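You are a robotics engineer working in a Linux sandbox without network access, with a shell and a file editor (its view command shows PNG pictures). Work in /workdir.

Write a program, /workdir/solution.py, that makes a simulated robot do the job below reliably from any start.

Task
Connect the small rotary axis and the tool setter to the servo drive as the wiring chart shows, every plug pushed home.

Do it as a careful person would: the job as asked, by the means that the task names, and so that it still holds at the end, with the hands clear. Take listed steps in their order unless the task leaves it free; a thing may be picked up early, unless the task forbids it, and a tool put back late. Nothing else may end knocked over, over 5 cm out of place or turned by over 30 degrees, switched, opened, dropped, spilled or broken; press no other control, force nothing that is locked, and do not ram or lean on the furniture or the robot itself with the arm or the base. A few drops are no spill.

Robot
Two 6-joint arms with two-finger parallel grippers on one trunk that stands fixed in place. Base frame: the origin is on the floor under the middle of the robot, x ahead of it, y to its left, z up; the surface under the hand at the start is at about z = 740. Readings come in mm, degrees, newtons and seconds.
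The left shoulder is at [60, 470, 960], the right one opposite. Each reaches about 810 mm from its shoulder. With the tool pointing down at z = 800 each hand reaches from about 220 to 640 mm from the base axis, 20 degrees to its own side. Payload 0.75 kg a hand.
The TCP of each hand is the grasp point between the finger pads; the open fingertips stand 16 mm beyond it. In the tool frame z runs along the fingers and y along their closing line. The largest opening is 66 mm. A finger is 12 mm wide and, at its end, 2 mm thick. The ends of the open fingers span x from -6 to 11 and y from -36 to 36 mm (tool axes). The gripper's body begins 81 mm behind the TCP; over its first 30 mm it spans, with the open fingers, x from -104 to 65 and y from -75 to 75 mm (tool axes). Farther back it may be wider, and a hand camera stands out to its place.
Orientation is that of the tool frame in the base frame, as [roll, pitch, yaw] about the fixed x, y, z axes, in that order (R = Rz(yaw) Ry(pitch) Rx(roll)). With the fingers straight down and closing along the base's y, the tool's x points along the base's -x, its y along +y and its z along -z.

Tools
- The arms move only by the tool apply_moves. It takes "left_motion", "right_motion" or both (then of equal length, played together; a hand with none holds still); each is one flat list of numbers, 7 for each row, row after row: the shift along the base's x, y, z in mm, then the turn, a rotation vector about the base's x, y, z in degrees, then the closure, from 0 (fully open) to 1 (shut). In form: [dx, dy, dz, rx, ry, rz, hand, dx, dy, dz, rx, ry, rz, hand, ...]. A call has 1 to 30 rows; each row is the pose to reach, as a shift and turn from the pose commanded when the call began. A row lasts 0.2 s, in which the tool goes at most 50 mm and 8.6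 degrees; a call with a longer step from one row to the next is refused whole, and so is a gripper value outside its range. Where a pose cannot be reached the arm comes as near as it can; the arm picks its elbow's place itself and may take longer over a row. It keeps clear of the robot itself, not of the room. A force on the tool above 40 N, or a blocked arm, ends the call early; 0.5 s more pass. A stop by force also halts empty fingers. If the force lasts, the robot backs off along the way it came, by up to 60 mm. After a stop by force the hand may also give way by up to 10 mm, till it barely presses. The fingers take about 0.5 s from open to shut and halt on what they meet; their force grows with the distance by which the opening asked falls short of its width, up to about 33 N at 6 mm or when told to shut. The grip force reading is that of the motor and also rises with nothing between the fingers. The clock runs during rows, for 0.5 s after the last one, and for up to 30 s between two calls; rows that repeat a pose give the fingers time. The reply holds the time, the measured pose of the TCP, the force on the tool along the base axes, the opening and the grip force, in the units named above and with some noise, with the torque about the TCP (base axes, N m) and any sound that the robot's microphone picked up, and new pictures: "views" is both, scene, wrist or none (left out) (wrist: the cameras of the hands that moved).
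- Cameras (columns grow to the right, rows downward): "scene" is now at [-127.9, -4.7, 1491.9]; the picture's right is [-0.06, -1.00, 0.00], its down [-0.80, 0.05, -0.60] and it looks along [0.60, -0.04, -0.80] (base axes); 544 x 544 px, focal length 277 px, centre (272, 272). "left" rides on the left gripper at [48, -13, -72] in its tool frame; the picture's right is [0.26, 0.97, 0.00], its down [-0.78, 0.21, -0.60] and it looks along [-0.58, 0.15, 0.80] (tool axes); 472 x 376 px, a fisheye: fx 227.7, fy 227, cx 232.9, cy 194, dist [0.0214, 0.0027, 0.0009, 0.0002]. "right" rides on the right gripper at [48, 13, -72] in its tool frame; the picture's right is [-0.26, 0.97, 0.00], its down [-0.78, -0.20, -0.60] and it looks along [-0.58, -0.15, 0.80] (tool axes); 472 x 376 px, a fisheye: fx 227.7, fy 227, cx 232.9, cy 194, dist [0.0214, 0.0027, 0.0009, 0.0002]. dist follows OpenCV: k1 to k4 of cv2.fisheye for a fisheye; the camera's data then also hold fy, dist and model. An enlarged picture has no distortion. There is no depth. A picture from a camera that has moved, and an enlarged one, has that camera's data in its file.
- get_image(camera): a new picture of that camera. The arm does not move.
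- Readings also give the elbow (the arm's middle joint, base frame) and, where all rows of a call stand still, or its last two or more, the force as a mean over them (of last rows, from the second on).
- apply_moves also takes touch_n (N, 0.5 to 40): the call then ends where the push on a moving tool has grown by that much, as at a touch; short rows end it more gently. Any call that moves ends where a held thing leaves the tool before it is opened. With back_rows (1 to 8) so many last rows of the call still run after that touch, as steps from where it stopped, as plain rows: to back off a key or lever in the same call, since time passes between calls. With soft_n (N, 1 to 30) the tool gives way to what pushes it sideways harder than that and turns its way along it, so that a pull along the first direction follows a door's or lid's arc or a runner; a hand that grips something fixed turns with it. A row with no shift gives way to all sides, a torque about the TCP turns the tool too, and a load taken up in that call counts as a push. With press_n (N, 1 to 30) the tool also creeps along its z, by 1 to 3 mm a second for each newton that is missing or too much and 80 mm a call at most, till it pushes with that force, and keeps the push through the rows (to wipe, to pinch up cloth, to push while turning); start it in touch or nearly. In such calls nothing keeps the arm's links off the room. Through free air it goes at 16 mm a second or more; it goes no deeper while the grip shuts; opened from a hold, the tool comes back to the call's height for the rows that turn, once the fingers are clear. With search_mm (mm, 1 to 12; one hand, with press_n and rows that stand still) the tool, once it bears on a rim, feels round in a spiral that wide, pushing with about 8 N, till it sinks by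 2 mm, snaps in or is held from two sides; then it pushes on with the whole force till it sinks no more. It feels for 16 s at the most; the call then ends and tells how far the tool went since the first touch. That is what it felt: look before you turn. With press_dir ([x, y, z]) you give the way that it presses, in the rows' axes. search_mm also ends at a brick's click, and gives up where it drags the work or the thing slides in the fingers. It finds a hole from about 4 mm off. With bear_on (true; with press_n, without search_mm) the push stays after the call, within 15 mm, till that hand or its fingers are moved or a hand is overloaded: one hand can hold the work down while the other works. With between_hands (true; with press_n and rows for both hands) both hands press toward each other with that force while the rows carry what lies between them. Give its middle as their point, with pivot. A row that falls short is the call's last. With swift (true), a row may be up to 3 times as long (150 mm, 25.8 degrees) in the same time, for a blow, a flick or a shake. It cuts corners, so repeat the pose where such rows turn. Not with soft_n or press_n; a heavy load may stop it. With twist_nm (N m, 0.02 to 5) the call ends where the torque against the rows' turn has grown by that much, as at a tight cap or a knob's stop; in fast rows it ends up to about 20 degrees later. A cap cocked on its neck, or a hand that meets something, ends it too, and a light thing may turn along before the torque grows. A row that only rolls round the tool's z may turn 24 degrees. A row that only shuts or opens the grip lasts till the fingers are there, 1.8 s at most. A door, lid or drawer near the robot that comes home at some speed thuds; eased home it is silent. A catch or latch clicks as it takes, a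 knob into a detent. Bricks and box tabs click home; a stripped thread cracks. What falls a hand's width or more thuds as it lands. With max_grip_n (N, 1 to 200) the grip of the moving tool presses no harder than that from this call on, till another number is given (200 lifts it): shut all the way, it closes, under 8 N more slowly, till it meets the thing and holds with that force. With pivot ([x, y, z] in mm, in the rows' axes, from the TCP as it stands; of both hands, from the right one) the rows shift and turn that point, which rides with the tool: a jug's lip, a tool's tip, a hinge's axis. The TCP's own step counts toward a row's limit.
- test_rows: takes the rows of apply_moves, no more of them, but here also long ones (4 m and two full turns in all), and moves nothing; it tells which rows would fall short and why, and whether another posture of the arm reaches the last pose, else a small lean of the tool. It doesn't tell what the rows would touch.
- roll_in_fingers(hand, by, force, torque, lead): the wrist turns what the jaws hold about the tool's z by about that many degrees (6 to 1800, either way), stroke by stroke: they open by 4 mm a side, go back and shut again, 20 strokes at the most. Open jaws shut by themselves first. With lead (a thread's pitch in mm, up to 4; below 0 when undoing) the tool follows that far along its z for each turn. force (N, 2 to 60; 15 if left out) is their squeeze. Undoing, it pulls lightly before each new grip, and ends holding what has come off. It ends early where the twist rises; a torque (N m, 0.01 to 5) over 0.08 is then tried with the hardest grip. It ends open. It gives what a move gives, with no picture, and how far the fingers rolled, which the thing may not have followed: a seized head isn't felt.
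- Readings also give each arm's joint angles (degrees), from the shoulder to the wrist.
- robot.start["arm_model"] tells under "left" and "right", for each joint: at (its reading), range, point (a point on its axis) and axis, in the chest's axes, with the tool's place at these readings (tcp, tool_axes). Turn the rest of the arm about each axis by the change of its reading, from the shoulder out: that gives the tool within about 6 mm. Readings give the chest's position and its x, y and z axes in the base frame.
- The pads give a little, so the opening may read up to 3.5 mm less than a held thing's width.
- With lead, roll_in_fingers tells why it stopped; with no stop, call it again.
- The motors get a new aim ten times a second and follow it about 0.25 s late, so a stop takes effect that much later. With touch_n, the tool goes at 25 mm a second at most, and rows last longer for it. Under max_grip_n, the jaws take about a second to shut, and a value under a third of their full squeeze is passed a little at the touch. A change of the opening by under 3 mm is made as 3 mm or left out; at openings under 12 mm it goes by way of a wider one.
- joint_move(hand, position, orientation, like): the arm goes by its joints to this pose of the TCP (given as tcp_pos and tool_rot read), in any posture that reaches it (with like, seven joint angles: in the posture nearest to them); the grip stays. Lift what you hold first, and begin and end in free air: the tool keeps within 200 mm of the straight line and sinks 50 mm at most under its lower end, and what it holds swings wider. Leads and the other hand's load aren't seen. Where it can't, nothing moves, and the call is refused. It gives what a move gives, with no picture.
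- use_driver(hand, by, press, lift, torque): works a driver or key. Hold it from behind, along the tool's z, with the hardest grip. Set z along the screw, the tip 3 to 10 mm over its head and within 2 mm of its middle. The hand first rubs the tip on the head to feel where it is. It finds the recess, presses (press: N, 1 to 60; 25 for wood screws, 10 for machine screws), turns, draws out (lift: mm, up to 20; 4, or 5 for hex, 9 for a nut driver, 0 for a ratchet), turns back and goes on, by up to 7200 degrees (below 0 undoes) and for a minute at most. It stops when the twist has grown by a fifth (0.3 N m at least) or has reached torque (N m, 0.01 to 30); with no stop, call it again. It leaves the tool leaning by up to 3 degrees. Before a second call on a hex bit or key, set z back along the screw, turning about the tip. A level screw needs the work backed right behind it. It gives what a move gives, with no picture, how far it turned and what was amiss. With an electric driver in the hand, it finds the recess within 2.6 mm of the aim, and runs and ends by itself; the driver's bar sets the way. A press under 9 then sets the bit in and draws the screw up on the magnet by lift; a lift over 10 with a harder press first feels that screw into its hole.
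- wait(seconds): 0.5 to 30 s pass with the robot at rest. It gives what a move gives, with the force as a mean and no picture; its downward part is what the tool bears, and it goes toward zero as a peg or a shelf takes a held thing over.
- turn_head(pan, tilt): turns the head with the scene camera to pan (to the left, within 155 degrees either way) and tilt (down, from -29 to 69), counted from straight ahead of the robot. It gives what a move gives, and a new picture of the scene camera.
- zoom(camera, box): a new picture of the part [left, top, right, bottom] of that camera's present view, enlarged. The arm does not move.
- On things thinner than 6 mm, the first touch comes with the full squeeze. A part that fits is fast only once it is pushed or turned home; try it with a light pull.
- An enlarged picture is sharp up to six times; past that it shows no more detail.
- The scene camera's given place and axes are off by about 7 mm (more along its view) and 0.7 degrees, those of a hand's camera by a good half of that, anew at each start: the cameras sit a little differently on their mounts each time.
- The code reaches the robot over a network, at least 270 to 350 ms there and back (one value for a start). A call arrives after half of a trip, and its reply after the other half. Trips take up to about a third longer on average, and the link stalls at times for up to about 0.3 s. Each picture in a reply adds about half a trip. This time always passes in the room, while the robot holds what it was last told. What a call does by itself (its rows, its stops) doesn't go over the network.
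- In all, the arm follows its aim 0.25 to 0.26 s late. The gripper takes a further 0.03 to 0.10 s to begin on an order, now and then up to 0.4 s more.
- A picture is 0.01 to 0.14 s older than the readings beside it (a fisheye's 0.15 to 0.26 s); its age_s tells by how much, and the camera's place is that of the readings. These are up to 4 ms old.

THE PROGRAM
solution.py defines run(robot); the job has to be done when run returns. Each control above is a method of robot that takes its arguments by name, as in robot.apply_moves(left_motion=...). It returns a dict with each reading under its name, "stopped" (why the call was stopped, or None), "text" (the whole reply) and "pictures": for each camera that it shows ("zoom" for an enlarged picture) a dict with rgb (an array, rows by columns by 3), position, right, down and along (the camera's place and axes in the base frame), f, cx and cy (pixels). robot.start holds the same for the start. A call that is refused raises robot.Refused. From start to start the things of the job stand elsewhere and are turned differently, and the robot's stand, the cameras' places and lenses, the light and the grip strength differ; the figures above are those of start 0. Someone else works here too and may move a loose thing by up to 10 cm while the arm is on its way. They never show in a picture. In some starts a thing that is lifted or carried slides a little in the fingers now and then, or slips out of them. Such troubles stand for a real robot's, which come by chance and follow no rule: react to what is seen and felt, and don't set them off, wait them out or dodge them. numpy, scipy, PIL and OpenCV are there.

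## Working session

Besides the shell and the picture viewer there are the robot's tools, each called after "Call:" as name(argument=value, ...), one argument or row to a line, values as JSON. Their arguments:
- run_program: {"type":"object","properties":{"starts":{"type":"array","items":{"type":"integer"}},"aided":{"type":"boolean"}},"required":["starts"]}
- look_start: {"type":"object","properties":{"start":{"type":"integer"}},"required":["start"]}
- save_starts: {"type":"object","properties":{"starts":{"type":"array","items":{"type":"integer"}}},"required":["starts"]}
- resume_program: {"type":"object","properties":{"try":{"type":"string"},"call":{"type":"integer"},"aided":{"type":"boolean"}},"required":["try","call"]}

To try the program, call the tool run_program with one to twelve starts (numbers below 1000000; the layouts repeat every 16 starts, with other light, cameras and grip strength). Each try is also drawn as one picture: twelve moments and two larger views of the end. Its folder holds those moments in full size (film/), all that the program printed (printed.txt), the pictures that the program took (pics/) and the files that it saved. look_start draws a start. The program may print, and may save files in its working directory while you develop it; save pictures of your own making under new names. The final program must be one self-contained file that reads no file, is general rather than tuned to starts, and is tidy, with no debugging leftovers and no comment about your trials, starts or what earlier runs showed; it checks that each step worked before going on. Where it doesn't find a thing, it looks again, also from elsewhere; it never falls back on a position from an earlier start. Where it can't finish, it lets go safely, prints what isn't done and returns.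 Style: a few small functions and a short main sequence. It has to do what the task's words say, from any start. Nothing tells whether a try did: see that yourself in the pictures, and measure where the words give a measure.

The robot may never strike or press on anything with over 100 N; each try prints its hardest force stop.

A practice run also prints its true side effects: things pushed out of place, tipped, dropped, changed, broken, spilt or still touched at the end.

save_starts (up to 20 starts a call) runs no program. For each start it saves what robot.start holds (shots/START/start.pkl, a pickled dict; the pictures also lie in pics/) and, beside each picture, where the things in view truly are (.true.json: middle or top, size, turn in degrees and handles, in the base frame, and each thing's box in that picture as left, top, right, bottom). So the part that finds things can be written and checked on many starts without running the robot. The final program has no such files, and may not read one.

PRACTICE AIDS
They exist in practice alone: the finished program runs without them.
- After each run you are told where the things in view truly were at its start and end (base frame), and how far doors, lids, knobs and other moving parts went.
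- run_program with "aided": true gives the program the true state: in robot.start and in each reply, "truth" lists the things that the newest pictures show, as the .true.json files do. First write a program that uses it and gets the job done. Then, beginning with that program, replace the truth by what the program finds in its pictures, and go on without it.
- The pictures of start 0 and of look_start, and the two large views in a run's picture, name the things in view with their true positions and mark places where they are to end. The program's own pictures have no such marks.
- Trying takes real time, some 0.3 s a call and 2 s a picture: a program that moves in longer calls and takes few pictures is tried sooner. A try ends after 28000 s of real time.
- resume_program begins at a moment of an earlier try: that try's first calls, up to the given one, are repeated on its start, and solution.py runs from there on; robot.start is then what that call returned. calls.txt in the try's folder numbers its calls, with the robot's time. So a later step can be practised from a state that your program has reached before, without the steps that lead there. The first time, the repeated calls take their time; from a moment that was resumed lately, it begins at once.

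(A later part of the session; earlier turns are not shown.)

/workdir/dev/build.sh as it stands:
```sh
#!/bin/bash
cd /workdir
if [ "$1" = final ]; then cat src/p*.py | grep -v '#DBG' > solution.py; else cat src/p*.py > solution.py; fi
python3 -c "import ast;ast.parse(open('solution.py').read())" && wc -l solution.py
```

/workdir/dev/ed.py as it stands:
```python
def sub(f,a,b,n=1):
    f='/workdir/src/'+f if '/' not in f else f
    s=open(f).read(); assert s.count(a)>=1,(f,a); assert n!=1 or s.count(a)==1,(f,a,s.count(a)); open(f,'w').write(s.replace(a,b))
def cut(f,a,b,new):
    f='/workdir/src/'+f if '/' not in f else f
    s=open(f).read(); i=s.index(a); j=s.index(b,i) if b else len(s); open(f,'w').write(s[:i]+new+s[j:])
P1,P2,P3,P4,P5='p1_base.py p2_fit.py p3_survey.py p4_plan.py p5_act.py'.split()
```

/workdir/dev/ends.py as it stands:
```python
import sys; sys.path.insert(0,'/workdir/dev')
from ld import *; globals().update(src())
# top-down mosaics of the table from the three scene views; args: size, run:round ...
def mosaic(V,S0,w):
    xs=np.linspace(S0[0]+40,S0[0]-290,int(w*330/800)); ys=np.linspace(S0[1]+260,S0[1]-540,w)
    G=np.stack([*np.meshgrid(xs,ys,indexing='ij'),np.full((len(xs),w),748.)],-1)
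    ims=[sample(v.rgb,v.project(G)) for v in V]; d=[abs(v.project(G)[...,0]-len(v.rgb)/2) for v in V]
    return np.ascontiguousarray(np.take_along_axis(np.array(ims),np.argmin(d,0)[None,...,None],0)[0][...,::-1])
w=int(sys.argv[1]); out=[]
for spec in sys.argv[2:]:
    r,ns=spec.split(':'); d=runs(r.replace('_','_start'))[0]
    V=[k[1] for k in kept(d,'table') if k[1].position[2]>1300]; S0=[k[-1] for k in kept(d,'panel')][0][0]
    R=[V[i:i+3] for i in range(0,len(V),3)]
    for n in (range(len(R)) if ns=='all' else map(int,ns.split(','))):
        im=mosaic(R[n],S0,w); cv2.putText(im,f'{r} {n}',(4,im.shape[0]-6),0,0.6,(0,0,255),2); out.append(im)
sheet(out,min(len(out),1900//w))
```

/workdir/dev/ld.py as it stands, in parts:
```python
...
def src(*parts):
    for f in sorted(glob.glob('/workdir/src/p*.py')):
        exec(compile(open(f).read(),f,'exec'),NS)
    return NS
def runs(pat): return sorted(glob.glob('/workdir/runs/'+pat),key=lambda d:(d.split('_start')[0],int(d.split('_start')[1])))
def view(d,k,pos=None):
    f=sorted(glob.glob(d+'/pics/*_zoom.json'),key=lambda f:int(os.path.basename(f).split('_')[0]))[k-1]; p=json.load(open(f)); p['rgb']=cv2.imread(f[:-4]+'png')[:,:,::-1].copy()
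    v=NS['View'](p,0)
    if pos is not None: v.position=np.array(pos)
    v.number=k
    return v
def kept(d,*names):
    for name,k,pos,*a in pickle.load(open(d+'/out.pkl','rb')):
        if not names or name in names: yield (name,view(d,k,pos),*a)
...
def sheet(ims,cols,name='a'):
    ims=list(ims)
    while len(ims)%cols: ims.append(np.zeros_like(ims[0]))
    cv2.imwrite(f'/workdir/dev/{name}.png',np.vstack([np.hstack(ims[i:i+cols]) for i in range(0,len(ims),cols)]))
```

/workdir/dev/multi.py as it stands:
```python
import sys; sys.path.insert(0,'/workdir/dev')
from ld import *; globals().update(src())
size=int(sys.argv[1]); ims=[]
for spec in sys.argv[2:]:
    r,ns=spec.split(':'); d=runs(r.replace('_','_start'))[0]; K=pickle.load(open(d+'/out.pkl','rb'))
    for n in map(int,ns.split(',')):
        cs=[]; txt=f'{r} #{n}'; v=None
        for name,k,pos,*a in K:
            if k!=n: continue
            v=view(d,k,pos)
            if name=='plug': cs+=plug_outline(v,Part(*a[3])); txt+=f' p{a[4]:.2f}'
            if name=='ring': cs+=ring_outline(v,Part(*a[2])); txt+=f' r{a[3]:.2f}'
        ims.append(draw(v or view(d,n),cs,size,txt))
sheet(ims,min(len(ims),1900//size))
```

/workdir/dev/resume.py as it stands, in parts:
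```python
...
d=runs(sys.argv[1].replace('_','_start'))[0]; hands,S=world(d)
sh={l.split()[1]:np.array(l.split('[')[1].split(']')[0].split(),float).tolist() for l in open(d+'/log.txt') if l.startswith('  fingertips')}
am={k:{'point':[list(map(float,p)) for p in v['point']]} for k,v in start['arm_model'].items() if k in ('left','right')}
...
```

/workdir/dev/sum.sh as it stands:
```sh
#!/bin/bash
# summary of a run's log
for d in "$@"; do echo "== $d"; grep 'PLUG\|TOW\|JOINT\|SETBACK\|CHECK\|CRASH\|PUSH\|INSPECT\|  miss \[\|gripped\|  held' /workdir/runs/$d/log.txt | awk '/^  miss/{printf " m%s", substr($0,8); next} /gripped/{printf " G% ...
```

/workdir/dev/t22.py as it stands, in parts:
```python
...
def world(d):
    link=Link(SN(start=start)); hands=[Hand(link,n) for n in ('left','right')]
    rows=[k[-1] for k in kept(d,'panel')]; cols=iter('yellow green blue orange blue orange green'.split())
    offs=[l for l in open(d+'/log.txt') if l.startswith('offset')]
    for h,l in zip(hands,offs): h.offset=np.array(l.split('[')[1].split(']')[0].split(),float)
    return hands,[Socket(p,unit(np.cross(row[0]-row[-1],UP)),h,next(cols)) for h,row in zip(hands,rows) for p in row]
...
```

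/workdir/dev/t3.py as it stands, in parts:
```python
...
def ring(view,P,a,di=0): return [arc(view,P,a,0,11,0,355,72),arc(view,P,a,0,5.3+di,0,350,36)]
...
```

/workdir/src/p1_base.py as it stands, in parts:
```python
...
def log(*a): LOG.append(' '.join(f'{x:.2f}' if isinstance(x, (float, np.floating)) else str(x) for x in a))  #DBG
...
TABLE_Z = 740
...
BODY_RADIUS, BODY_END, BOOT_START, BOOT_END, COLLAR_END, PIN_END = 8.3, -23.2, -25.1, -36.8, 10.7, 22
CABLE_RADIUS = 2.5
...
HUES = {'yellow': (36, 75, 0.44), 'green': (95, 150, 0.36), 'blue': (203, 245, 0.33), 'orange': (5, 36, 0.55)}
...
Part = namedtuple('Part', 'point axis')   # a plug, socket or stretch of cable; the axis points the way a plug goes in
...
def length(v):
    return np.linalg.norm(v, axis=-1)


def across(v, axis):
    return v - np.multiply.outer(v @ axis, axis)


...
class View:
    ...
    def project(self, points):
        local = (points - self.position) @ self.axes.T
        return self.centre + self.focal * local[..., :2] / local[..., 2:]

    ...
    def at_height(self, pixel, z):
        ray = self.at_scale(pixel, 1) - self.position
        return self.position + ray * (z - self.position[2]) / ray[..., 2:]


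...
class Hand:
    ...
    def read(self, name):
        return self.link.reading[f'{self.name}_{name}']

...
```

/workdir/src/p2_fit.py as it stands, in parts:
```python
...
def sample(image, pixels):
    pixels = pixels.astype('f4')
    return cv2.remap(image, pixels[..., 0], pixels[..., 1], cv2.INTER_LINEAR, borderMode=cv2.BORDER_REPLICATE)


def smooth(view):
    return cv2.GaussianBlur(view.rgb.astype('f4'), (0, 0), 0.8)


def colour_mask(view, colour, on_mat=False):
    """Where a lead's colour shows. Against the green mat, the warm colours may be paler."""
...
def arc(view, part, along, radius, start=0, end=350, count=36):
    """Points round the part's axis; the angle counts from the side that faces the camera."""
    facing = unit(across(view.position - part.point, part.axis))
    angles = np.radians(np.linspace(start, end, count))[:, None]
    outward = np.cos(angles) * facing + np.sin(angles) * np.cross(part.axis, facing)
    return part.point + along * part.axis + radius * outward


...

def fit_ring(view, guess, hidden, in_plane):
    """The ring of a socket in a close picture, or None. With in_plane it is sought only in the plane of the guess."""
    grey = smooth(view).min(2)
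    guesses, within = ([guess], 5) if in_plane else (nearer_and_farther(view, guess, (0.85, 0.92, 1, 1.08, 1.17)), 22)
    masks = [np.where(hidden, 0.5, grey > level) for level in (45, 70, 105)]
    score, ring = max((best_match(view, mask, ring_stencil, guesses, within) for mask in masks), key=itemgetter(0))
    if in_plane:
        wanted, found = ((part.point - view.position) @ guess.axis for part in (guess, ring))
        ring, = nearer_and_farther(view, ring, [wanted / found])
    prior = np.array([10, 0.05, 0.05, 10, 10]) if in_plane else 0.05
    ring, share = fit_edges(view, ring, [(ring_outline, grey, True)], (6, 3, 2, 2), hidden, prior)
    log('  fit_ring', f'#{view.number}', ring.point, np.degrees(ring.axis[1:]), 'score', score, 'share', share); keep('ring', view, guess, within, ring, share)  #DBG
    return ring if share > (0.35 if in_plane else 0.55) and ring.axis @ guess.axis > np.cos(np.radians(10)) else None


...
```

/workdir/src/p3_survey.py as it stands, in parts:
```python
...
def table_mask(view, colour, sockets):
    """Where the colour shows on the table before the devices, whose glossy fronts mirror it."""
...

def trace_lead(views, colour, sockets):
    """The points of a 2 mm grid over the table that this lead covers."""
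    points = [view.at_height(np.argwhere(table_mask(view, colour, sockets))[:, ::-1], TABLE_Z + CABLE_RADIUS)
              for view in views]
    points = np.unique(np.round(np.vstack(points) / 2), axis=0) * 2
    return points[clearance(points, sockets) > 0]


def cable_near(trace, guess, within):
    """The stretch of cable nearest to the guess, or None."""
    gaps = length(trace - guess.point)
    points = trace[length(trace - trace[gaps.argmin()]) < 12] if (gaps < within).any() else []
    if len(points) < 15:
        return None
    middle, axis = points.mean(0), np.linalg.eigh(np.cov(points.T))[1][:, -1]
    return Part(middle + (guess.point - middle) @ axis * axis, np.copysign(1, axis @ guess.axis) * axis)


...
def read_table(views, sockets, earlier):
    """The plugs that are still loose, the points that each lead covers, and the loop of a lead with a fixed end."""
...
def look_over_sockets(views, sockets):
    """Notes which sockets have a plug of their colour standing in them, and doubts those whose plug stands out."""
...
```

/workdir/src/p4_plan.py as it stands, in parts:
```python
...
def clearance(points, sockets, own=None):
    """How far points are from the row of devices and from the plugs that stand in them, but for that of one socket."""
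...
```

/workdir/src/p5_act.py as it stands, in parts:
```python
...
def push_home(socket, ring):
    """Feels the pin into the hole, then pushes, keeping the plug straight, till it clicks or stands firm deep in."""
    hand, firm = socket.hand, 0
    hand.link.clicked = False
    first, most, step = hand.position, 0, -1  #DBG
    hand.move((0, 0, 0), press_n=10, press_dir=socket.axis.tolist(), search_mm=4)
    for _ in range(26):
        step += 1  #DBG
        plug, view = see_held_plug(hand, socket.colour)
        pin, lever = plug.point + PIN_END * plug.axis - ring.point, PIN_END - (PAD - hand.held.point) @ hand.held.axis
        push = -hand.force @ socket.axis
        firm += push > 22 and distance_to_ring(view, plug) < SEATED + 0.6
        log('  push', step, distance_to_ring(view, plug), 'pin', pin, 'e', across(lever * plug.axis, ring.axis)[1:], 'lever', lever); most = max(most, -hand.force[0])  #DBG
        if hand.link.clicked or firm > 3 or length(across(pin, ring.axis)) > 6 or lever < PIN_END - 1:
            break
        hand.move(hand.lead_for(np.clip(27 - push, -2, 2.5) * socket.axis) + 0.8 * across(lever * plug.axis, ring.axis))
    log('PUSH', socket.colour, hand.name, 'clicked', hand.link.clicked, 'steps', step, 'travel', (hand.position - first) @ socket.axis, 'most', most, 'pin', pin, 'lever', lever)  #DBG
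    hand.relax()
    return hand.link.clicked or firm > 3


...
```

View /workdir/dev/a.png

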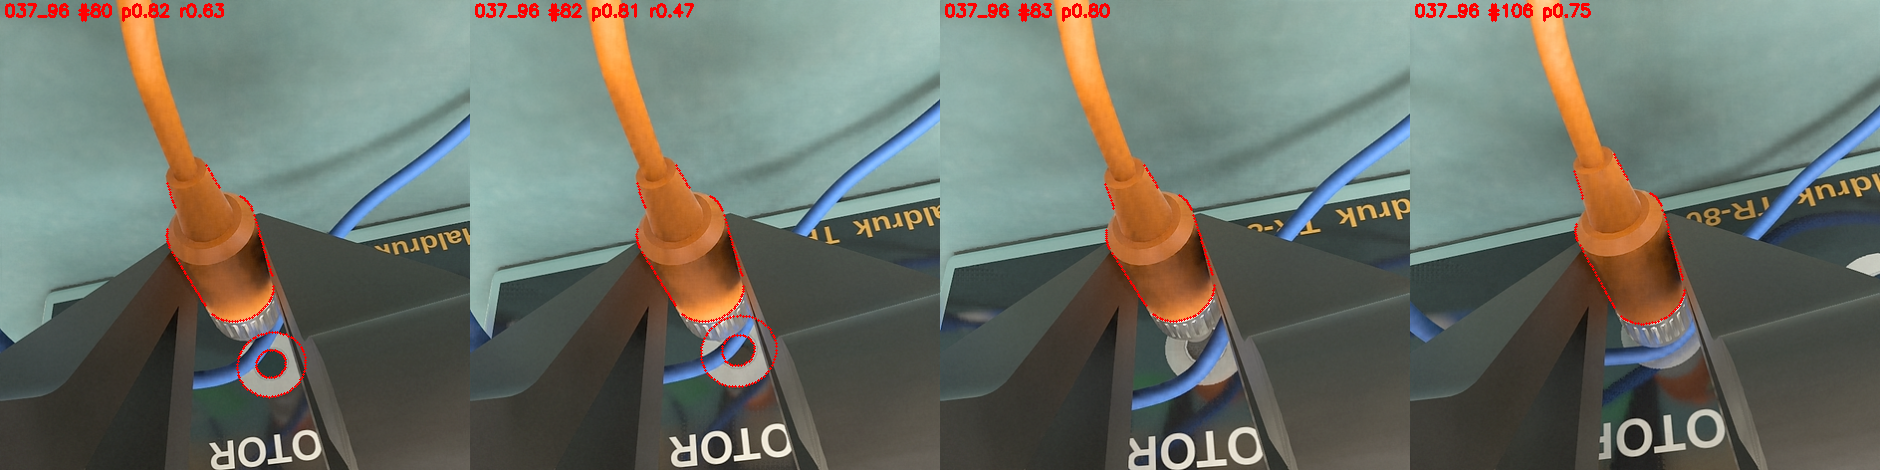

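```bash
cd /workdir; cat dev/ld.py | head -40; cat > dev/t47.py <<'E'
import sys; sys.path.insert(0,'/workdir/dev')
from ld import *; globals().update(src())
import glob
R=[]
for d in sorted(glob.glob('/workdir/runs/03[01367]_*')):
    K=pickle.load(open(d+'/out.pkl','rb')); P={k[1]:k for k in K if k[0]=='plug'}
    rings=[k for k in K if k[0]=='ring']; nums={k[1] for k in rings}
    for k in rings:
        if k[1]+1 in nums and k[1]+2 in nums: continue
        v=view(d,k[1],k[2]); p=P[k[1]]; plug=Part(*p[6]); colour=p[3]
        pts=np.array([arc(v,plug,a,r,-90,90) for a,r in ((10,9),(13,7),(16,7),(19,7),(22,7),(25,6))])
        m=np.max([colour_mask(v,c) for c in HUES if c!=colour],axis=0)&(smooth(v).max(2)>90)
        R.append((float(sample(m.astype('f4'),v.project(pts)).mean()),d.split('/')[-1].replace('start',''),k[1],colour))
R.sort(reverse=True); print(len(R)); print([(round(r[0],2),)+r[1:] for r in R[:40]])
E
timeout 550 python3 dev/t47.py
```

```text
import sys,glob,json,pickle,cv2,numpy as np,os
sys.path.insert(0,'/workdir')
NS={}
def src(*parts):
    for f in sorted(glob.glob('/workdir/src/p*.py')):
        exec(compile(open(f).read(),f,'exec'),NS)
    return NS
def runs(pat): return sorted(glob.glob('/workdir/runs/'+pat),key=lambda d:(d.split('_start')[0],int(d.split('_start')[1])))
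def view(d,k,pos=None):
    f=sorted(glob.glob(d+'/pics/*_zoom.json'),key=lambda f:int(os.path.basename(f).split('_')[0]))[k-1]; p=json.load(open(f)); p['rgb']=cv2.imread(f[:-4]+'png')[:,:,::-1].copy()
    v=NS['View'](p,0)
    if pos is not None: v.position=np.array(pos)
    v.number=k
    return v
def kept(d,*names):
    for name,k,pos,*a in pickle.load(open(d+'/out.pkl','rb')):
        if not names or name in names: yield (name,view(d,k,pos),*a)
def draw(v,cs=(),size=400,text=''):
    k=size/len(v.rgb); im=cv2.resize((255*(v.rgb[:,:,::-1]/255)**0.8).astype('u1'),None,fx=k,fy=k,interpolation=cv2.INTER_AREA if k<1 else cv2.INTER_CUBIC)
    for c in cs:
        for q in (v.project(c) if np.shape(c)[-1]==3 else c): cv2.circle(im,tuple(((np.array(q)+.5)*k-.5).round().astype(int)),1,(0,0,255),-1)
    cv2.putText(im,text,(4,16),0,0.55,(0,0,255),2); return im
def sheet(ims,cols,name='a'):
    ims=list(ims)
    while len(ims)%cols: ims.append(np.zeros_like(ims[0]))
    cv2.imwrite(f'/workdir/dev/{name}.png',np.vstack([np.hstack(ims[i:i+cols]) for i in range(0,len(ims),cols)]))
884
[(0.39, '037_107', 107, 'orange'), (0.38, '037_107', 106, 'orange'), (0.35, '037_96', 82, 'orange'), (0.32, '037_96', 81, 'orange'), (0.3, '037_96', 104, 'orange'), (0.29, '037_96', 105, 'orange'), (0.27, '037_96', 136, 'orange'), (0.27, '037_96', 137, 'orange'), (0.13, '030_48', 205, 'green'), (0.09, '036_87', 168, 'blue'), (0.04, '033_69', 63, 'blue'), (0.03, '037_93', 90, 'blue'), (0.01, '033_77', 136, 'green'), (0.01, '037_107', 147, 'blue'), (0.01, '036_85', 131, 'green'), (0.01, '033_77', 137, 'green'), (0.01, '037_107', 148, 'blue'), (0.01, '031_55', 138, 'green'), (0.01, '031_62', 166, 'green'), (0.0, '037_101', 119, 'blue'), (0.0, '030_55', 65, 'blue'), (0.0, '037_99', 111, 'orange'), (0.0,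 '037_99', 110, 'orange'), (0.0, '037_99', 103, 'orange'), (0.0, '037_99', 102, 'orange'), (0.0, '037_99', 82, 'green'), (0.0, '037_99', 81, 'green'), (0.0, '037_99', 74, 'green'), (0.0, '037_99', 73, 'green'), (0.0, '037_99', 53, 'blue'), (0.0, '037_99', 52, 'blue'), (0.0, '037_99', 45, 'blue'), (0.0, '037_99', 44, 'blue'), (0.0, '037_99', 24, 'yellow'), (0.0, '037_99', 23, 'yellow'), (0.0, '037_98', 147, 'green'), (0.0, '037_98', 146, 'green'), (0.0, '037_98', 139, 'green'), (0.0, '037_98', 138, 'green'), (0.0, '037_98', 118, 'blue')]
```

```bash
cd /workdir; python3 dev/multi.py 380 037_107:103,107 030_48:205 036_87:168 033_69:63; dev/sum.sh 037_start107 | cut -c1-150
```

```text
== 037_start107

TOW yellow [556.9 107.8 748.3] left at [548.8 151.2 742. ] -72.98 tilt 15 roll 24 by [-100 64 0] 0.00
PLUG yellow [465.1 160.7 748.3] left along -9 tilt 25 roll 0 m[0.5 0.7 0.1] G[3.4 1.4 8.8] [- h(-8,25,9 r0) h(-9,25,9 r0)
 PUSH yellow left True st0 home=True 10.50
TOW green [510.3 -82.1 748.3] left at [491.3 15.3 742. ] -64.95 tilt 30 roll 0 by [-75 0 0] 0.00
TOW blue [ 517.9 -168.1 748.3] right at [ 507.7 -125. 742. ] 112.23 tilt 0 roll -12 by [-75 0 0] 0.00
PLUG green [498.3 -60.7 748.3] right along -9 tilt 25 roll 18 m[-0.2 -1.2 0. ] G[ 4.9 -0.3 11.7]
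PLUG green [493.1 413.3 748.3] left along -9 tilt 25 roll -6 m[ 1.3 -0.2 0.3] G[ 4.3 1.1 10.5] h(-11,25,12 r0) h(-8,25,11 r0) h(-12,25,12 r0)
 PUSH green right True st0 home=True 11.50 h(-8,25,11 r0)
 PUSH green left True st0 home=True 11.75
PLUG orange [440. -47.3 748.3] right along -5 tilt 13 roll 12 m[-1.9 -1.9 -1.2] G[ 4. 0.3 11.5]
SETBACK another lead lies over the orange plug
TOW orange [450.2 -69. 748.3] left at [428.6 26.8 742. ] -64.78 tilt 15 roll 0 by [-75 0 0] 0.00
PLUG orange [440.4 -29.1 748.3] right along -13 tilt 25 roll 0 m[-1.1 -4. 3.3] G[ 4.7 -0.8 11.4]
PLUG orange [348.4 421. 748.3] left along -9 tilt 25 roll 0 m[0.8 0.4 0.5] G[3.6 1. 9.2] [- h(-16,25,11 r0) h(-8,23,8 r0) h(-16,25,12 r0)
 PUSH orange right True st0 home=True 10.75 h(-8,24,9 r0)
 PUSH orange left True st0 home=True 11.25
PLUG blue [ 460.8 -164.8 748.3] right along -9 tilt 25 roll 0 m[-2.8 -2.1 1.5] G[3.5 0.6 8.9] [-
SETBACK another lead lies over the blue plug
TOW blue [ 462.5 -165. 748.3] right at [ 467. -107.2 742. ] 90.00 tilt 15 roll 0 by [-50 32 0] 0.00
PLUG blue [ 426.3 -126.8 748.3] right along -9 tilt 19 roll 0 m[ 0.4 -1.3 -0.8] G[3.2 0.7 8.2] [-
PLUG blue [367.9 331.5 748.3] left along -9 tilt 25 roll 0 m[ 0.3 1.4 -0.1] G[3.3 0.9 8.6] [- h(-8,20,8 r10) h(-8,24,8 r0) h(-9,20,9 r10)
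 PUSH blue right True st0 home=True 12.25 h(-8,25,9 r0)
 PUSH blue left True st0 home=True 11.00
```

View /workdir/dev/a.png

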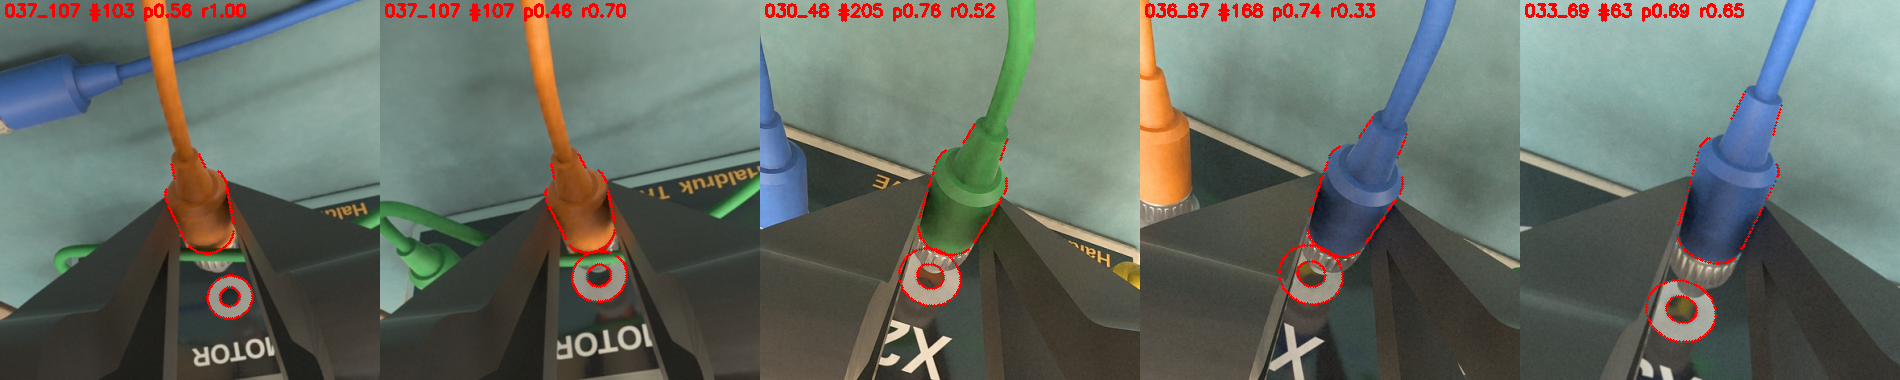

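```bash
cd /workdir; python3 - <<'E'
import sys; sys.path.insert(0,'dev')
from ed import *
sub(P2,'''def fit_ring(view''','''def snagged(view, plug, colour):
    """Whether another lead hangs over the pin of a plug that stands before the dark front of a device."""
    others = np.max([colour_mask(view, other) for other in HUES if other != colour], axis=0)
    pin = np.array([arc(view, plug, along, 7, -90, 90) for along in np.arange(COLLAR_END, PIN_END + 4, 3)])
    return sample((others * (smooth(view).max(2) > 90)).astype('f4'), view.project(pin)).mean() > 0.2


def fit_ring(view''')
E
cat > dev/t48.py <<'E'
import sys; sys.path.insert(0,'/workdir/dev')
from ld import *; globals().update(src())
import glob,re
R=[]
for d in sorted(glob.glob('/workdir/runs/03[01367]_*')):
    K=pickle.load(open(d+'/out.pkl','rb')); P={k[1]:k for k in K if k[0]=='plug'}
    L=open(d+'/log.txt').read().split('\n')
    for i,l in enumerate(L):
        if l.startswith('  push ') and int(l.split()[1])%3==0:
            n=int(re.search(r'#(\d+)',L[i-1])[1]); p=P[n]; v=view(d,n,p[2]); plug=Part(*p[6]); colour=p[3]
            others = np.max([colour_mask(v, other) for other in HUES if other != colour], axis=0)
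            pin = np.array([arc(v, plug, along, 7, -90, 90) for along in np.arange(COLLAR_END, PIN_END + 4, 3)])
            R.append((float(sample((others * (smooth(v).max(2) > 90)).astype('f4'), v.project(pin)).mean()),d.split('/')[-1].replace('start',''),n,l.split()[1]))
R.sort(reverse=True); print(len(R)); print([(round(r[0],2),)+r[1:] for r in R[:36]])
E
timeout 550 python3 dev/t48.py
```

```text
812
[(0.38, '037_96', 109, '3'), (0.38, '037_96', 112, '6'), (0.37, '037_96', 115, '9'), (0.37, '037_96', 106, '0'), (0.36, '037_96', 118, '12'), (0.34, '037_96', 98, '15'), (0.32, '037_96', 95, '12'), (0.31, '037_96', 121, '15'), (0.28, '037_96', 130, '24'), (0.28, '037_96', 127, '21'), (0.27, '037_96', 124, '18'), (0.25, '037_96', 138, '0'), (0.25, '037_96', 141, '3'), (0.24, '037_96', 144, '6'), (0.24, '037_96', 92, '9'), (0.23, '037_96', 89, '6'), (0.22, '037_96', 86, '3'), (0.22, '037_96', 147, '9'), (0.19, '037_96', 83, '0'), (0.15, '037_96', 150, '12'), (0.14, '037_107', 108, '0'), (0.13, '037_96', 153, '15'), (0.11, '037_96', 156, '18'), (0.02, '037_96', 159, '21'), (0.01, '037_96', 162, '24'), (0.0, '037_99', 112, '0'), (0.0, '037_99', 104, '0'), (0.0, '037_99', 83, '0'), (0.0, '037_99', 75, '0'), (0.0, '037_99', 54, '0'), (0.0, '037_99', 46, '0'), (0.0, '037_99', 25, '0'), (0.0, '037_98', 148, '0'), (0.0, '037_98', 140, '0'), (0.0, '037_98', 119, '0'), (0.0, '037_98', 111, '0')]
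```

```bash
cd /workdir; python3 - <<'E'
import sys; sys.path.insert(0,'dev')
from ed import *
sub(P2,"view.project(pin)).mean() > 0.2","view.project(pin)).mean() > 0.1")
sub(P5,'''        if hand.link.clicked or firm > 3 or length(across(pin, ring.axis)) > 6 or lever < PIN_END - 1:
''','''        astray = length(across(pin, ring.axis)) > 6 or lever < PIN_END - 1
        if hand.link.clicked or firm > 3 or astray or snagged(view, plug, socket.colour):
''')
E
dev/build.sh; python3 dev/ends.py 380 037_103:all
```

```text
1315 solution.py
```

View /workdir/dev/a.png

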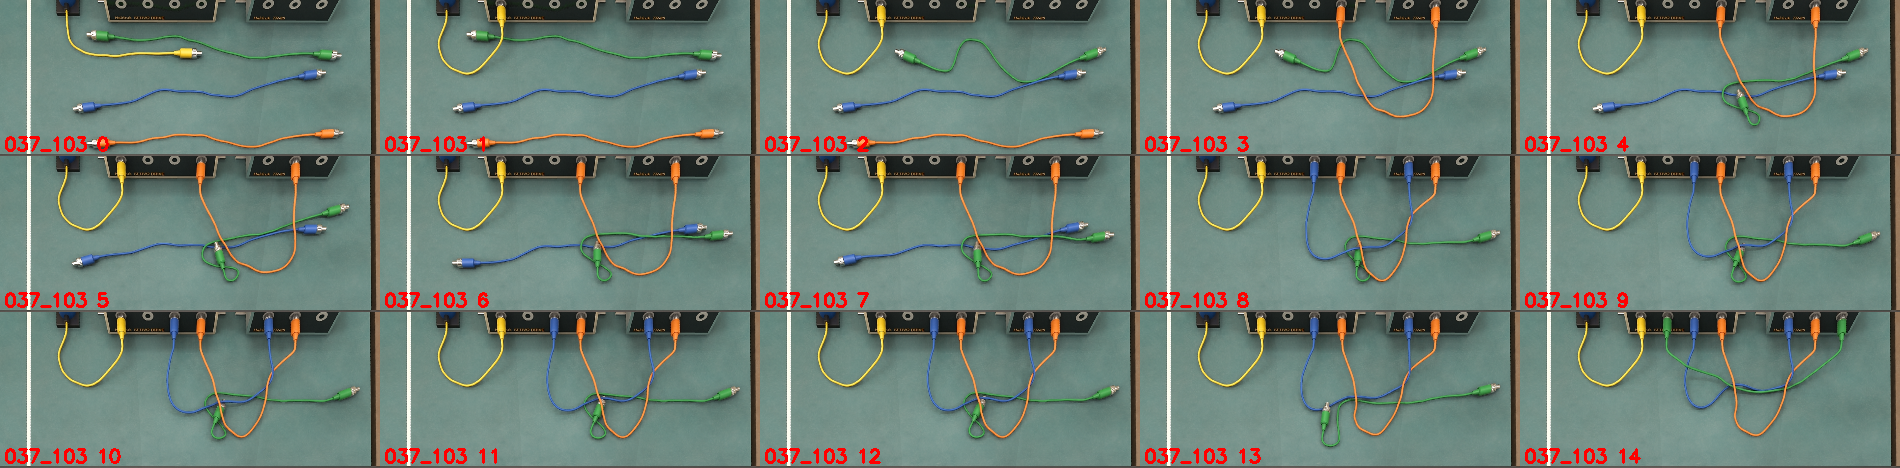

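```bash
cd /workdir; grep -E "  cost|tow cost|pinch cost|^TOW|rank|in the way|^PLUG" runs/037_start103/log.txt | sed -n 4,22p | cut -c1-190; echo; for d in runs/03[1367]_*; do grep -B1 "^TOW" $d/log.txt | grep -v '^--' | paste - - | awk -v d=${d:5} '{ if ($3>6) print d, $0}' | tr -s ' \t' ' ' | sed 's/ at \[.*by/ by/' | cut -c1-130; done
```

```text
  rank green [0.  2.  0.  0.  0.5] blue [0.  2.  1.  0.  2.2] orange [0.  2.  1.  0.  0.2]
  cost [1.0, 11.3]
  pinch cost 8.12
  tow cost 4.07 inside 88.70
TOW green [456.9 160.2 748.3] left at [451.5  60.5 742. ] -85.64 tilt 15 roll 18 by [-75 -96   0] 0.00
  rank green [0.  2.  1.  0.  0.5] blue [0.  2.  1.  0.  2.3] orange [0.  2.  1.  0.  0.2]
  cost [0.0, 2.3]
PLUG orange [ 246.9 -336.4  748.3] right along -9 tilt 25 roll 0
PLUG orange [227.5 158.9 748.3] left along -9 tilt 25 roll 18
  rank green [0.  2.  0.  0.  0.5] blue [0.  2.  1.  0.  0.2]
  cost [0.5, 10.8]
  pinch cost 2.08
  tow cost 12.75 inside 154.87
TOW green [413.9  59.5 748.3] right at [398.9  18.2 742. ] 65.22 tilt 30 roll 0 by [-125 -128    0] -50.00
  rank green [0.  2.  1.  0.  0.5] blue [0.  2.  1.  1.  0.3]
  cost [0.5, 9.2]
  pinch cost 0.22
  tow cost 4.45 inside 0
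TOW green [ 321.1 -102.2  748.3] right at [ 322.4 -102.9  742. ] 109.94 tilt 0 roll 0 by [-25  64   0] -25.00

033_start71 tow cost 15.18 inside 155.09 TOW green [423. 35.7 748.3] right by [-100 -128 0] -50.00
033_start71 tow cost 7.69 inside 0 TOW green [319.9 -83.8 748.3] right by [0 0 0] -50.00
036_start80 tow cost 39.20 inside 207.37 TOW blue [462.8 141. 748.3] right by [-150 -128 0] -25.00
036_start80 tow cost 9.07 inside 58.80 TOW blue [421.2 -12.2 748.3] right by [-125 -32 0] -50.00
037_start103 tow cost 12.75 inside 154.87 TOW green [413.9 59.5 748.3] right by [-125 -128 0] -50.00
037_start103 tow cost 9.75 inside 0 TOW green [ 325.3 -100.2 748.3] right by [-25 32 0] 0.00
037_start107 tow cost 6.03 inside 0 TOW blue [ 462.5 -165. 748.3] right by [-50 32 0] 0.00
037_start86 tow cost 7.17 inside 0 TOW green [452.2 30.6 748.3] left by [-100 -96 0] 0.00
037_start96 tow cost 34.08 inside 189.86 TOW blue [454. 139.4 748.3] right by [-150 -128 0] -25.00
037_start96 tow cost 35.54 inside 93.80 TOW blue [470.1 -12.7 748.3] right by [-150 0 0] -50.00
037_start96 tow cost 31.58 inside 89.25 TOW blue [462.3 -17.7 748.3] right by [-125 0 0] -50.00
037_start96 tow cost 10.21 inside 0 TOW blue [403.1 -73.3 748.3] right by [0 0 0] 25.00
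037_start96 tow cost 9.35 inside 0 TOW blue [412.1 -67.7 748.3] right by [-50 64 0] 0.00
```

```bash
cd /workdir; cat dev/t38.py; cat dev/t22.py | head -20
```

```text
# replays the rounds of a run through read_table / next_lead;  args: run:first-last
import sys,time; sys.path.insert(0,'/workdir/dev')
from t22 import *
from multiprocessing import Pool
def one(spec):
    r,n=spec.split(':'); a,b=map(int,(n+'-'+n).split('-')[:2]); d=runs(r.replace('_','_start'))[0]; hands,S=world(d); out=[]; earlier=[]
    K=[x for x in pickle.load(open(d+'/out.pkl','rb')) if x[0]=='table' and x[2][2]>1300]
    for n in range(a,min(b+1,len(K)//3)):
        V=[view(d,k,pos) for _,k,pos in K[3*n:3*n+3]]
        for s in S: s.filled=False
        look_over_sockets(V,S)
        if not open_leads(S): continue
        T=read_table(V,S,earlier); earlier=[l for l in T.plugs if l.score>0.7]; lead=next_lead(S,T)
        out.append(f'{r}:{n} '+' '.join(f'{l.colour[0]}{l.score*100:.0f}' for l in sorted(T.plugs,key=lambda l:(l.colour,-l.plug.point[1])))+' '+NS['LOG'][-1][7:].replace('  ',' ').replace('. ',' ').replace('  ',' ')+' -> '+lead[0].colour+"  WAY "+str([l.colour for s,l in in_the_way(lead,S,T)] if len(lead)>1 else ""))
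    return '\n'.join(out)
if __name__=='__main__':
    print('\n'.join(Pool(2).map(one,sys.argv[1:],1)))
import sys,time; sys.path.insert(0,'/workdir/dev')
from ld import *; globals().update(src())
from types import SimpleNamespace as SN
start=pickle.load(open('shots/0/start.pkl','rb'))
def world(d):
    link=Link(SN(start=start)); hands=[Hand(link,n) for n in ('left','right')]
    rows=[k[-1] for k in kept(d,'panel')]; cols=iter('yellow green blue orange blue orange green'.split())
    offs=[l for l in open(d+'/log.txt') if l.startswith('offset')]
    for h,l in zip(hands,offs): h.offset=np.array(l.split('[')[1].split(']')[0].split(),float)
    return hands,[Socket(p,unit(np.cross(row[0]-row[-1],UP)),h,next(cols)) for h,row in zip(hands,rows) for p in row]
if __name__=='__main__':
  for d in runs('02[56]*'):
    hands,S=world(d); s=S[3]
    print(d[-2:],s.point[:2],hands[0].offset,end='  ')
    for tilt in (13,20,28,35):
        c,roll=plan_insertion(s,S,tilt); g=Grasp(s.hand,-9,tilt,roll); p,a=g.pose(s.seat)
        print(f't{tilt}: {c:.1f} r{roll} arm {arm_strain(s.hand,p,a):.1f} reach {length(p-s.hand.offset-200*a[:,2]-s.hand.shoulder):.0f}',end=' | ')
    print()
```

```bash
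cd /workdir; cat > dev/t49.py <<'E'
# draws traces and loop for run:round
import sys; sys.path.insert(0,'/workdir/dev')
from t22 import *
ims=[]
for spec in sys.argv[1:]:
    r,n=spec.split(':'); n=int(n); d=runs(r.replace('_','_start'))[0]; hands,S=world(d)
    K=[x for x in pickle.load(open(d+'/out.pkl','rb')) if x[0]=='table' and x[2][2]>1300]
    V=[view(d,k,pos) for _,k,pos in K[3*n:3*n+3]]; look_over_sockets(V,S); T=read_table(V,S,[])
    im=np.zeros((330,620,3),'u1'); px=lambda p:np.c_[S[0].point[1]+180-p[:,1],S[0].point[0]+10-p[:,0]].astype(int)
    for c,col in (('green',(0,160,0)),('blue',(255,80,0)),('orange',(0,90,220)),('yellow',(0,255,255))):
        for q in px(T.traces[c]): cv2.circle(im,tuple(q),1,col,-1)
    for l in T.loops: cv2.polylines(im,[px(l[:,0])],True,(255,255,255))
    cv2.putText(im,spec,(4,320),0,.5,(0,0,255),1); ims.append(im)
sheet(ims,3)
E
python3 dev/t49.py 037_103:3 037_96:3 036_80:4 033_71:3 037_103:1 037_96:6
```

```text
(no output)
```

View /workdir/dev/a.png

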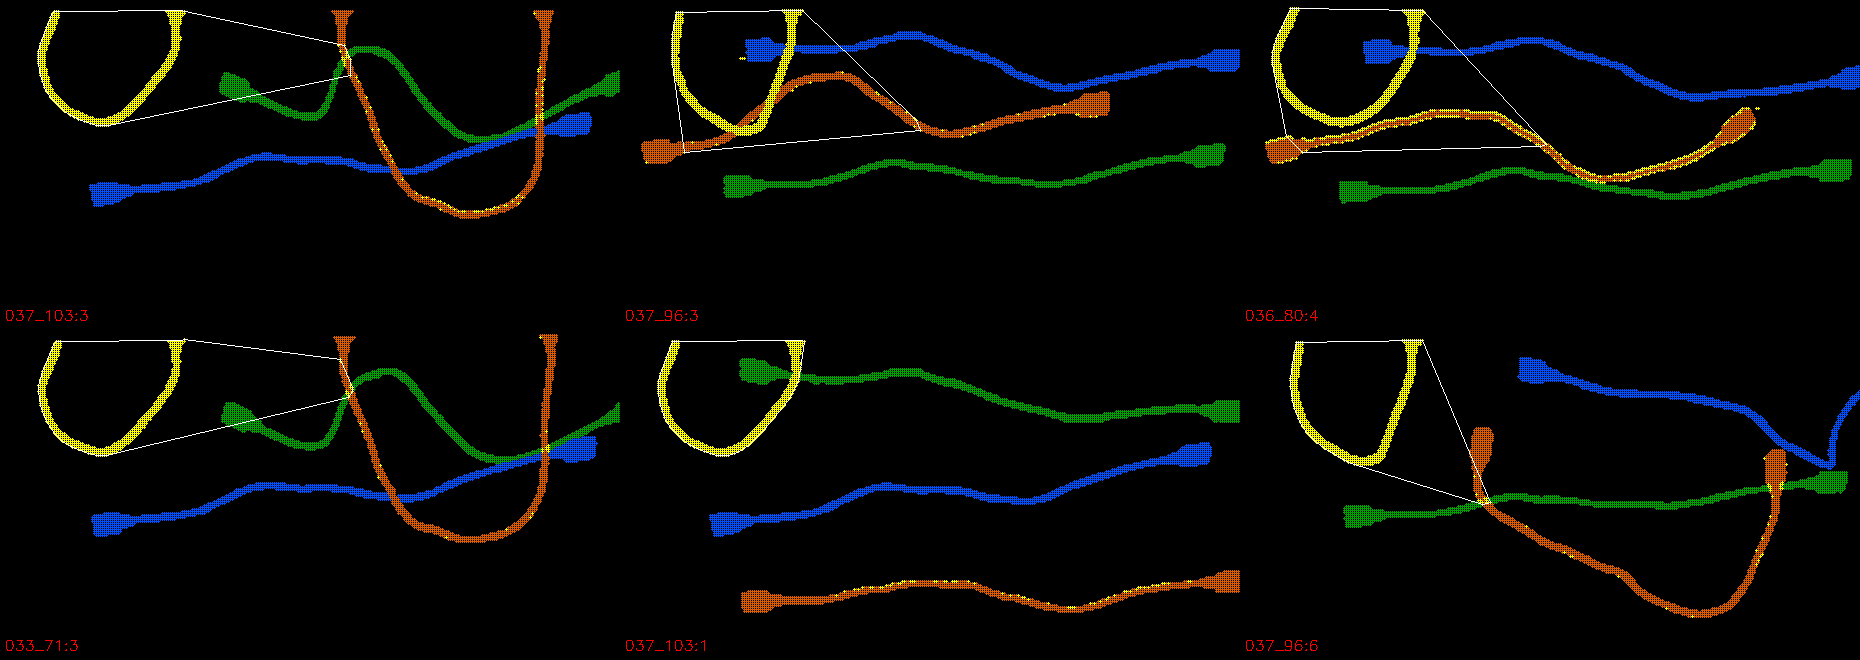

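```bash
cd /workdir; cat > dev/t50.py <<'E'
# stray yellow points and loss of true trace, for several opening kernels
import sys; sys.path.insert(0,'/workdir/dev')
from t22 import *
from multiprocessing import Pool
def tr(V,c,S,k):
    pts=[v.at_height(np.argwhere(cv2.morphologyEx(table_mask(v,c,S),cv2.MORPH_OPEN,np.ones((k,k),'u1')))[:,::-1],742.5) for v in V]
    p=np.unique(np.round(np.vstack(pts)/2),axis=0)*2
    return p[clearance(p,S)>0]
def one(d):
    hands,S=world(d); K=[x for x in pickle.load(open(d+'/out.pkl','rb')) if x[0]=='table' and x[2][2]>1300]
    V=[view(d,k,pos) for _,k,pos in K[:3]]; out=d[-11:].replace('start','')
    T={k:{c:tr(V,c,S,k) for c in HUES} for k in (1,3,5)}
    for k in (1,3,5):
        y=T[k]['yellow']; stray=(cdist(y,T[1]['orange']).min(1)<5).sum()
        lost=[int((cdist(T[1][c],T[k][c]).min(1)>5).sum()) for c in ('green','blue','orange')]
        out+=f' | k{k} y{len(y)} stray {stray}'+(f' lost {lost}' if k>1 else '')
    return out
if __name__=='__main__':
    R=Pool(2).map(one,runs('03[1367]_*'),1)
    import re
    print('\n'.join(r for r in R if int(re.findall(r'stray (\d+)',r)[0])>25 or max(map(int,re.findall(r'\d+',re.findall(r'lost \[.*?\]',r)[0])))>8))
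    print(len(R))
E
timeout 550 python3 dev/t50.py
```

```text
031_49 | k1 y809 stray 67 | k3 y741 stray 0 lost [0, 0, 0] | k5 y741 stray 0 lost [0, 8, 5]
031_51 | k1 y889 stray 208 | k3 y680 stray 0 lost [0, 0, 0] | k5 y680 stray 0 lost [0, 0, 31]
031_52 | k1 y940 stray 162 | k3 y769 stray 0 lost [1, 0, 0] | k5 y755 stray 0 lost [27, 0, 0]
031_53 | k1 y814 stray 33 | k3 y775 stray 0 lost [0, 0, 3] | k5 y770 stray 0 lost [0, 0, 3]
031_55 | k1 y766 stray 144 | k3 y755 stray 136 lost [0, 0, 5] | k5 y751 stray 133 lost [72, 0, 5]
031_56 | k1 y827 stray 110 | k3 y715 stray 0 lost [0, 0, 0] | k5 y708 stray 0 lost [0, 0, 0]
031_57 | k1 y1007 stray 223 | k3 y784 stray 0 lost [0, 0, 0] | k5 y782 stray 0 lost [0, 1, 0]
031_58 | k1 y772 stray 42 | k3 y730 stray 0 lost [0, 0, 0] | k5 y724 stray 0 lost [0, 2, 94]
031_60 | k1 y796 stray 85 | k3 y710 stray 0 lost [0, 0, 0] | k5 y710 stray 0 lost [0, 0, 0]
033_64 | k1 y839 stray 132 | k3 y787 stray 80 lost [0, 0, 14] | k5 y787 stray 80 lost [0, 60, 14]
033_66 | k1 y781 stray 83 | k3 y697 stray 0 lost [0, 0, 0] | k5 y695 stray 0 lost [0, 0, 73]
033_68 | k1 y1043 stray 263 | k3 y776 stray 0 lost [0, 0, 0] | k5 y776 stray 0 lost [10, 0, 0]
033_69 | k1 y756 stray 26 | k3 y755 stray 26 lost [0, 3, 2] | k5 y755 stray 26 lost [0, 3, 2]
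033_70 | k1 y1110 stray 327 | k3 y783 stray 0 lost [0, 7, 0] | k5 y780 stray 0 lost [1, 112, 0]
033_72 | k1 y775 stray 26 | k3 y749 stray 0 lost [0, 0, 0] | k5 y749 stray 0 lost [0, 0, 1]
033_73 | k1 y808 stray 83 | k3 y724 stray 0 lost [0, 2, 0] | k5 y720 stray 0 lost [4, 2, 0]
033_75 | k1 y1055 stray 312 | k3 y743 stray 0 lost [2, 0, 0] | k5 y738 stray 0 lost [32, 0, 3]
033_77 | k1 y702 stray 130 | k3 y698 stray 126 lost [0, 0, 2] | k5 y607 stray 44 lost [0, 1, 45]
033_79 | k1 y966 stray 204 | k3 y741 stray 0 lost [0, 0, 43] | k5 y739 stray 0 lost [1, 3, 121]
036_80 | k1 y1186 stray 324 | k3 y843 stray 0 lost [0, 1, 0] | k5 y822 stray 0 lost [0, 100, 0]
036_82 | k1 y969 stray 212 | k3 y746 stray 0 lost [0, 0, 0] | k5 y746 stray 0 lost [0, 0, 0]
036_85 | k1 y934 stray 188 | k3 y744 stray 0 lost [0, 0, 0] | k5 y741 stray 0 lost [0, 0, 0]
036_87 | k1 y768 stray 170 | k3 y754 stray 159 lost [0, 0, 2] | k5 y754 stray 159 lost [106, 0, 10]
036_88 | k1 y782 stray 27 | k3 y755 stray 0 lost [0, 0, 0] | k5 y752 stray 0 lost [0, 0, 1]
036_91 | k1 y926 stray 107 | k3 y819 stray 0 lost [4, 0, 0] | k5 y819 stray 0 lost [64, 0, 0]
036_92 | k1 y1040 stray 221 | k3 y819 stray 0 lost [0, 0, 0] | k5 y819 stray 0 lost [0, 0, 0]
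036_94 | k1 y920 stray 166 | k3 y753 stray 0 lost [0, 0, 0] | k5 y753 stray 0 lost [0, 0, 0]
036_95 | k1 y945 stray 155 | k3 y787 stray 0 lost [0, 0, 0] | k5 y787 stray 0 lost [0, 67, 0]
037_84 | k1 y1045 stray 304 | k3 y739 stray 0 lost [1, 0, 0] | k5 y722 stray 0 lost [16, 0, 0]
037_85 | k1 y936 stray 194 | k3 y741 stray 0 lost [0, 0, 0] | k5 y738 stray 0 lost [0, 0, 0]
037_86 | k1 y984 stray 296 | k3 y688 stray 0 lost [0, 4, 0] | k5 y606 stray 0 lost [9, 49, 0]
037_93 | k1 y749 stray 150 | k3 y735 stray 136 lost [0, 0, 2] | k5 y644 stray 49 lost [0, 0, 17]
037_96 | k1 y846 stray 174 | k3 y788 stray 120 lost [0, 0, 2] | k5 y788 stray 120 lost [0, 53, 32]
037_98 | k1 y904 stray 140 | k3 y764 stray 0 lost [0, 0, 0] | k5 y761 stray 0 lost [0, 0, 0]
37_101 | k1 y962 stray 161 | k3 y801 stray 0 lost [0, 0, 0] | k5 y798 stray 0 lost [0, 6, 0]
37_103 | k1 y797 stray 62 | k3 y733 stray 0 lost [0, 0, 0] | k5 y729 stray 0 lost [7, 0, 0]
48
```

```bash
cd /workdir; specs=$(for d in runs/03[67]_*; do echo ${d:5}:1-3 | sed 's/start//'; done); time timeout 280 python3 dev/t38.py $specs > dev/before.txt; python3 - <<'E'
import sys; sys.path.insert(0,'dev')
from ed import *
cut(P3,'def trace_lead','def cable_near','''def trace_lead(views, colour, sockets):
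    """The points of a 2 mm grid over the table that this lead covers; mere fringes of its colour are left out."""
    points = []
    for view in views:
        mask = cv2.morphologyEx(table_mask(view, colour, sockets), cv2.MORPH_OPEN, np.ones((3, 3), 'u1'))
        points.append(view.at_height(np.argwhere(mask)[:, ::-1], TABLE_Z + CABLE_RADIUS))
    points = np.unique(np.round(np.vstack(points) / 2), axis=0) * 2
    return points[clearance(points, sockets) > 0]


''')
E
timeout 280 python3 dev/t38.py $specs > dev/after.txt; wc -l dev/before.txt dev/after.txt; diff dev/before.txt dev/after.txt | grep '^[<>]' | sed -E 's/ [bgoy][0-9]+//g' | sort -k2,2 -s | cut -c1-150
```

```text
   72 dev/before.txt
   72 dev/after.txt
  144 total
< 036_80:2 yellow [0 1 1 0 0.3] green [0 2 1 0 1.9] blue [0 2 1 1 3.7] orange [0 2 1 0 0.4] -> yellow  WAY 
> 036_80:2 yellow [0 1 1 0 0.3] green [0 2 1 0 1.9] blue [0 2 1 1 3.7] orange [0 2 1 1 0.4] -> yellow  WAY 
< 036_82:1 green [0 2 1 0 0.9] blue [0 2 0 0 0.5] orange [0 2 1 0 0.] -> blue  WAY ['orange']
> 036_82:1 green [0 2 1 0 0.9] blue [0 2 1 0 0.5] orange [0 2 1 0 0.] -> orange  WAY []
< 036_82:2 green [0 2 1 0 0.7] blue [0 2 0 0 0.4] orange [0 2 1 0 0.] -> blue  WAY []
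> 036_82:2 green [0 2 1 0 0.7] blue [0 2 1 0 0.4] orange [0 2 1 0 0.] -> orange  WAY []
< 036_87:3 green [0 2 1 0 0.6] blue [0 2 1 0 3.] orange [0 2 1 0 0.2] -> orange  WAY []
> 036_87:3 green [0 2 1 1 0.6] blue [0 2 1 0 3.] orange [0 2 1 0 0.2] -> orange  WAY []
< 036_90:1 yellow [0 1 1 0 0.4] green [0 2 1 0 0.9] blue [0 2 1 0 0.7] orange [0 2 1 2 0.6] -> yellow  WAY 
> 036_90:1 yellow [0 1 1 0 0.4] green [0 2 1 0 0.9] blue [0 2 1 0 0.7] orange [0 2 1 1 0.6] -> yellow  WAY 
< 036_94:1 green [0 2 1 1 0.2] blue [0 2 0 0 2.9] orange [0 2 1 0 0.3] -> blue  WAY []
> 036_94:1 green [0 2 1 1 0.2] blue [0 2 1 0 2.9] orange [0 2 1 0 0.3] -> orange  WAY []
< 036_94:3 green [0 2 1 1 0.4] blue [0 2 1 0 0.1] -> blue  WAY []
> 036_94:3 green [0 2 1 0 0.4] blue [0 2 1 0 0.1] -> blue  WAY []
< 037_103:3 green [0 2 0 0 0.5] blue [0 2 1 0 0.2] -> green  WAY []
> 037_103:3 green [0 2 1 0 0.5] blue [0 2 1 0 0.2] -> blue  WAY ['green']
< 037_98:1 green [0 2 1 0 0.9] blue [0 2 0 0 0.5] orange [0 2 1 0 0.] -> blue  WAY ['orange']
> 037_98:1 green [0 2 1 0 0.9] blue [0 2 1 0 0.5] orange [0 2 1 0 0.] -> orange  WAY []
< 037_98:2 green [0 2 1 1 0.7] blue [0 2 0 0 0.4] orange [0 2 1 0 0.] -> blue  WAY []
> 037_98:2 green [0 2 1 0 0.7] blue [0 2 1 0 0.4] orange [0 2 1 0 0.] -> orange  WAY []
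< 037_98:3 green [0 2 1 1 1.] blue [0 2 1 0 0.4] orange [0 2 1 0 0.3] -> orange  WAY []
> 037_98:3 green [0 2 1 0 1.] blue [0 2 1 0 0.4] orange [0 2 1 0 0.3] -> orange  WAY []
real	1m46.482s
user	3m3.194s
sys	0m16.553s
```

```bash
cd /workdir; dev/build.sh; cp -r src dev/src_038
```

```text
1317 solution.py
```

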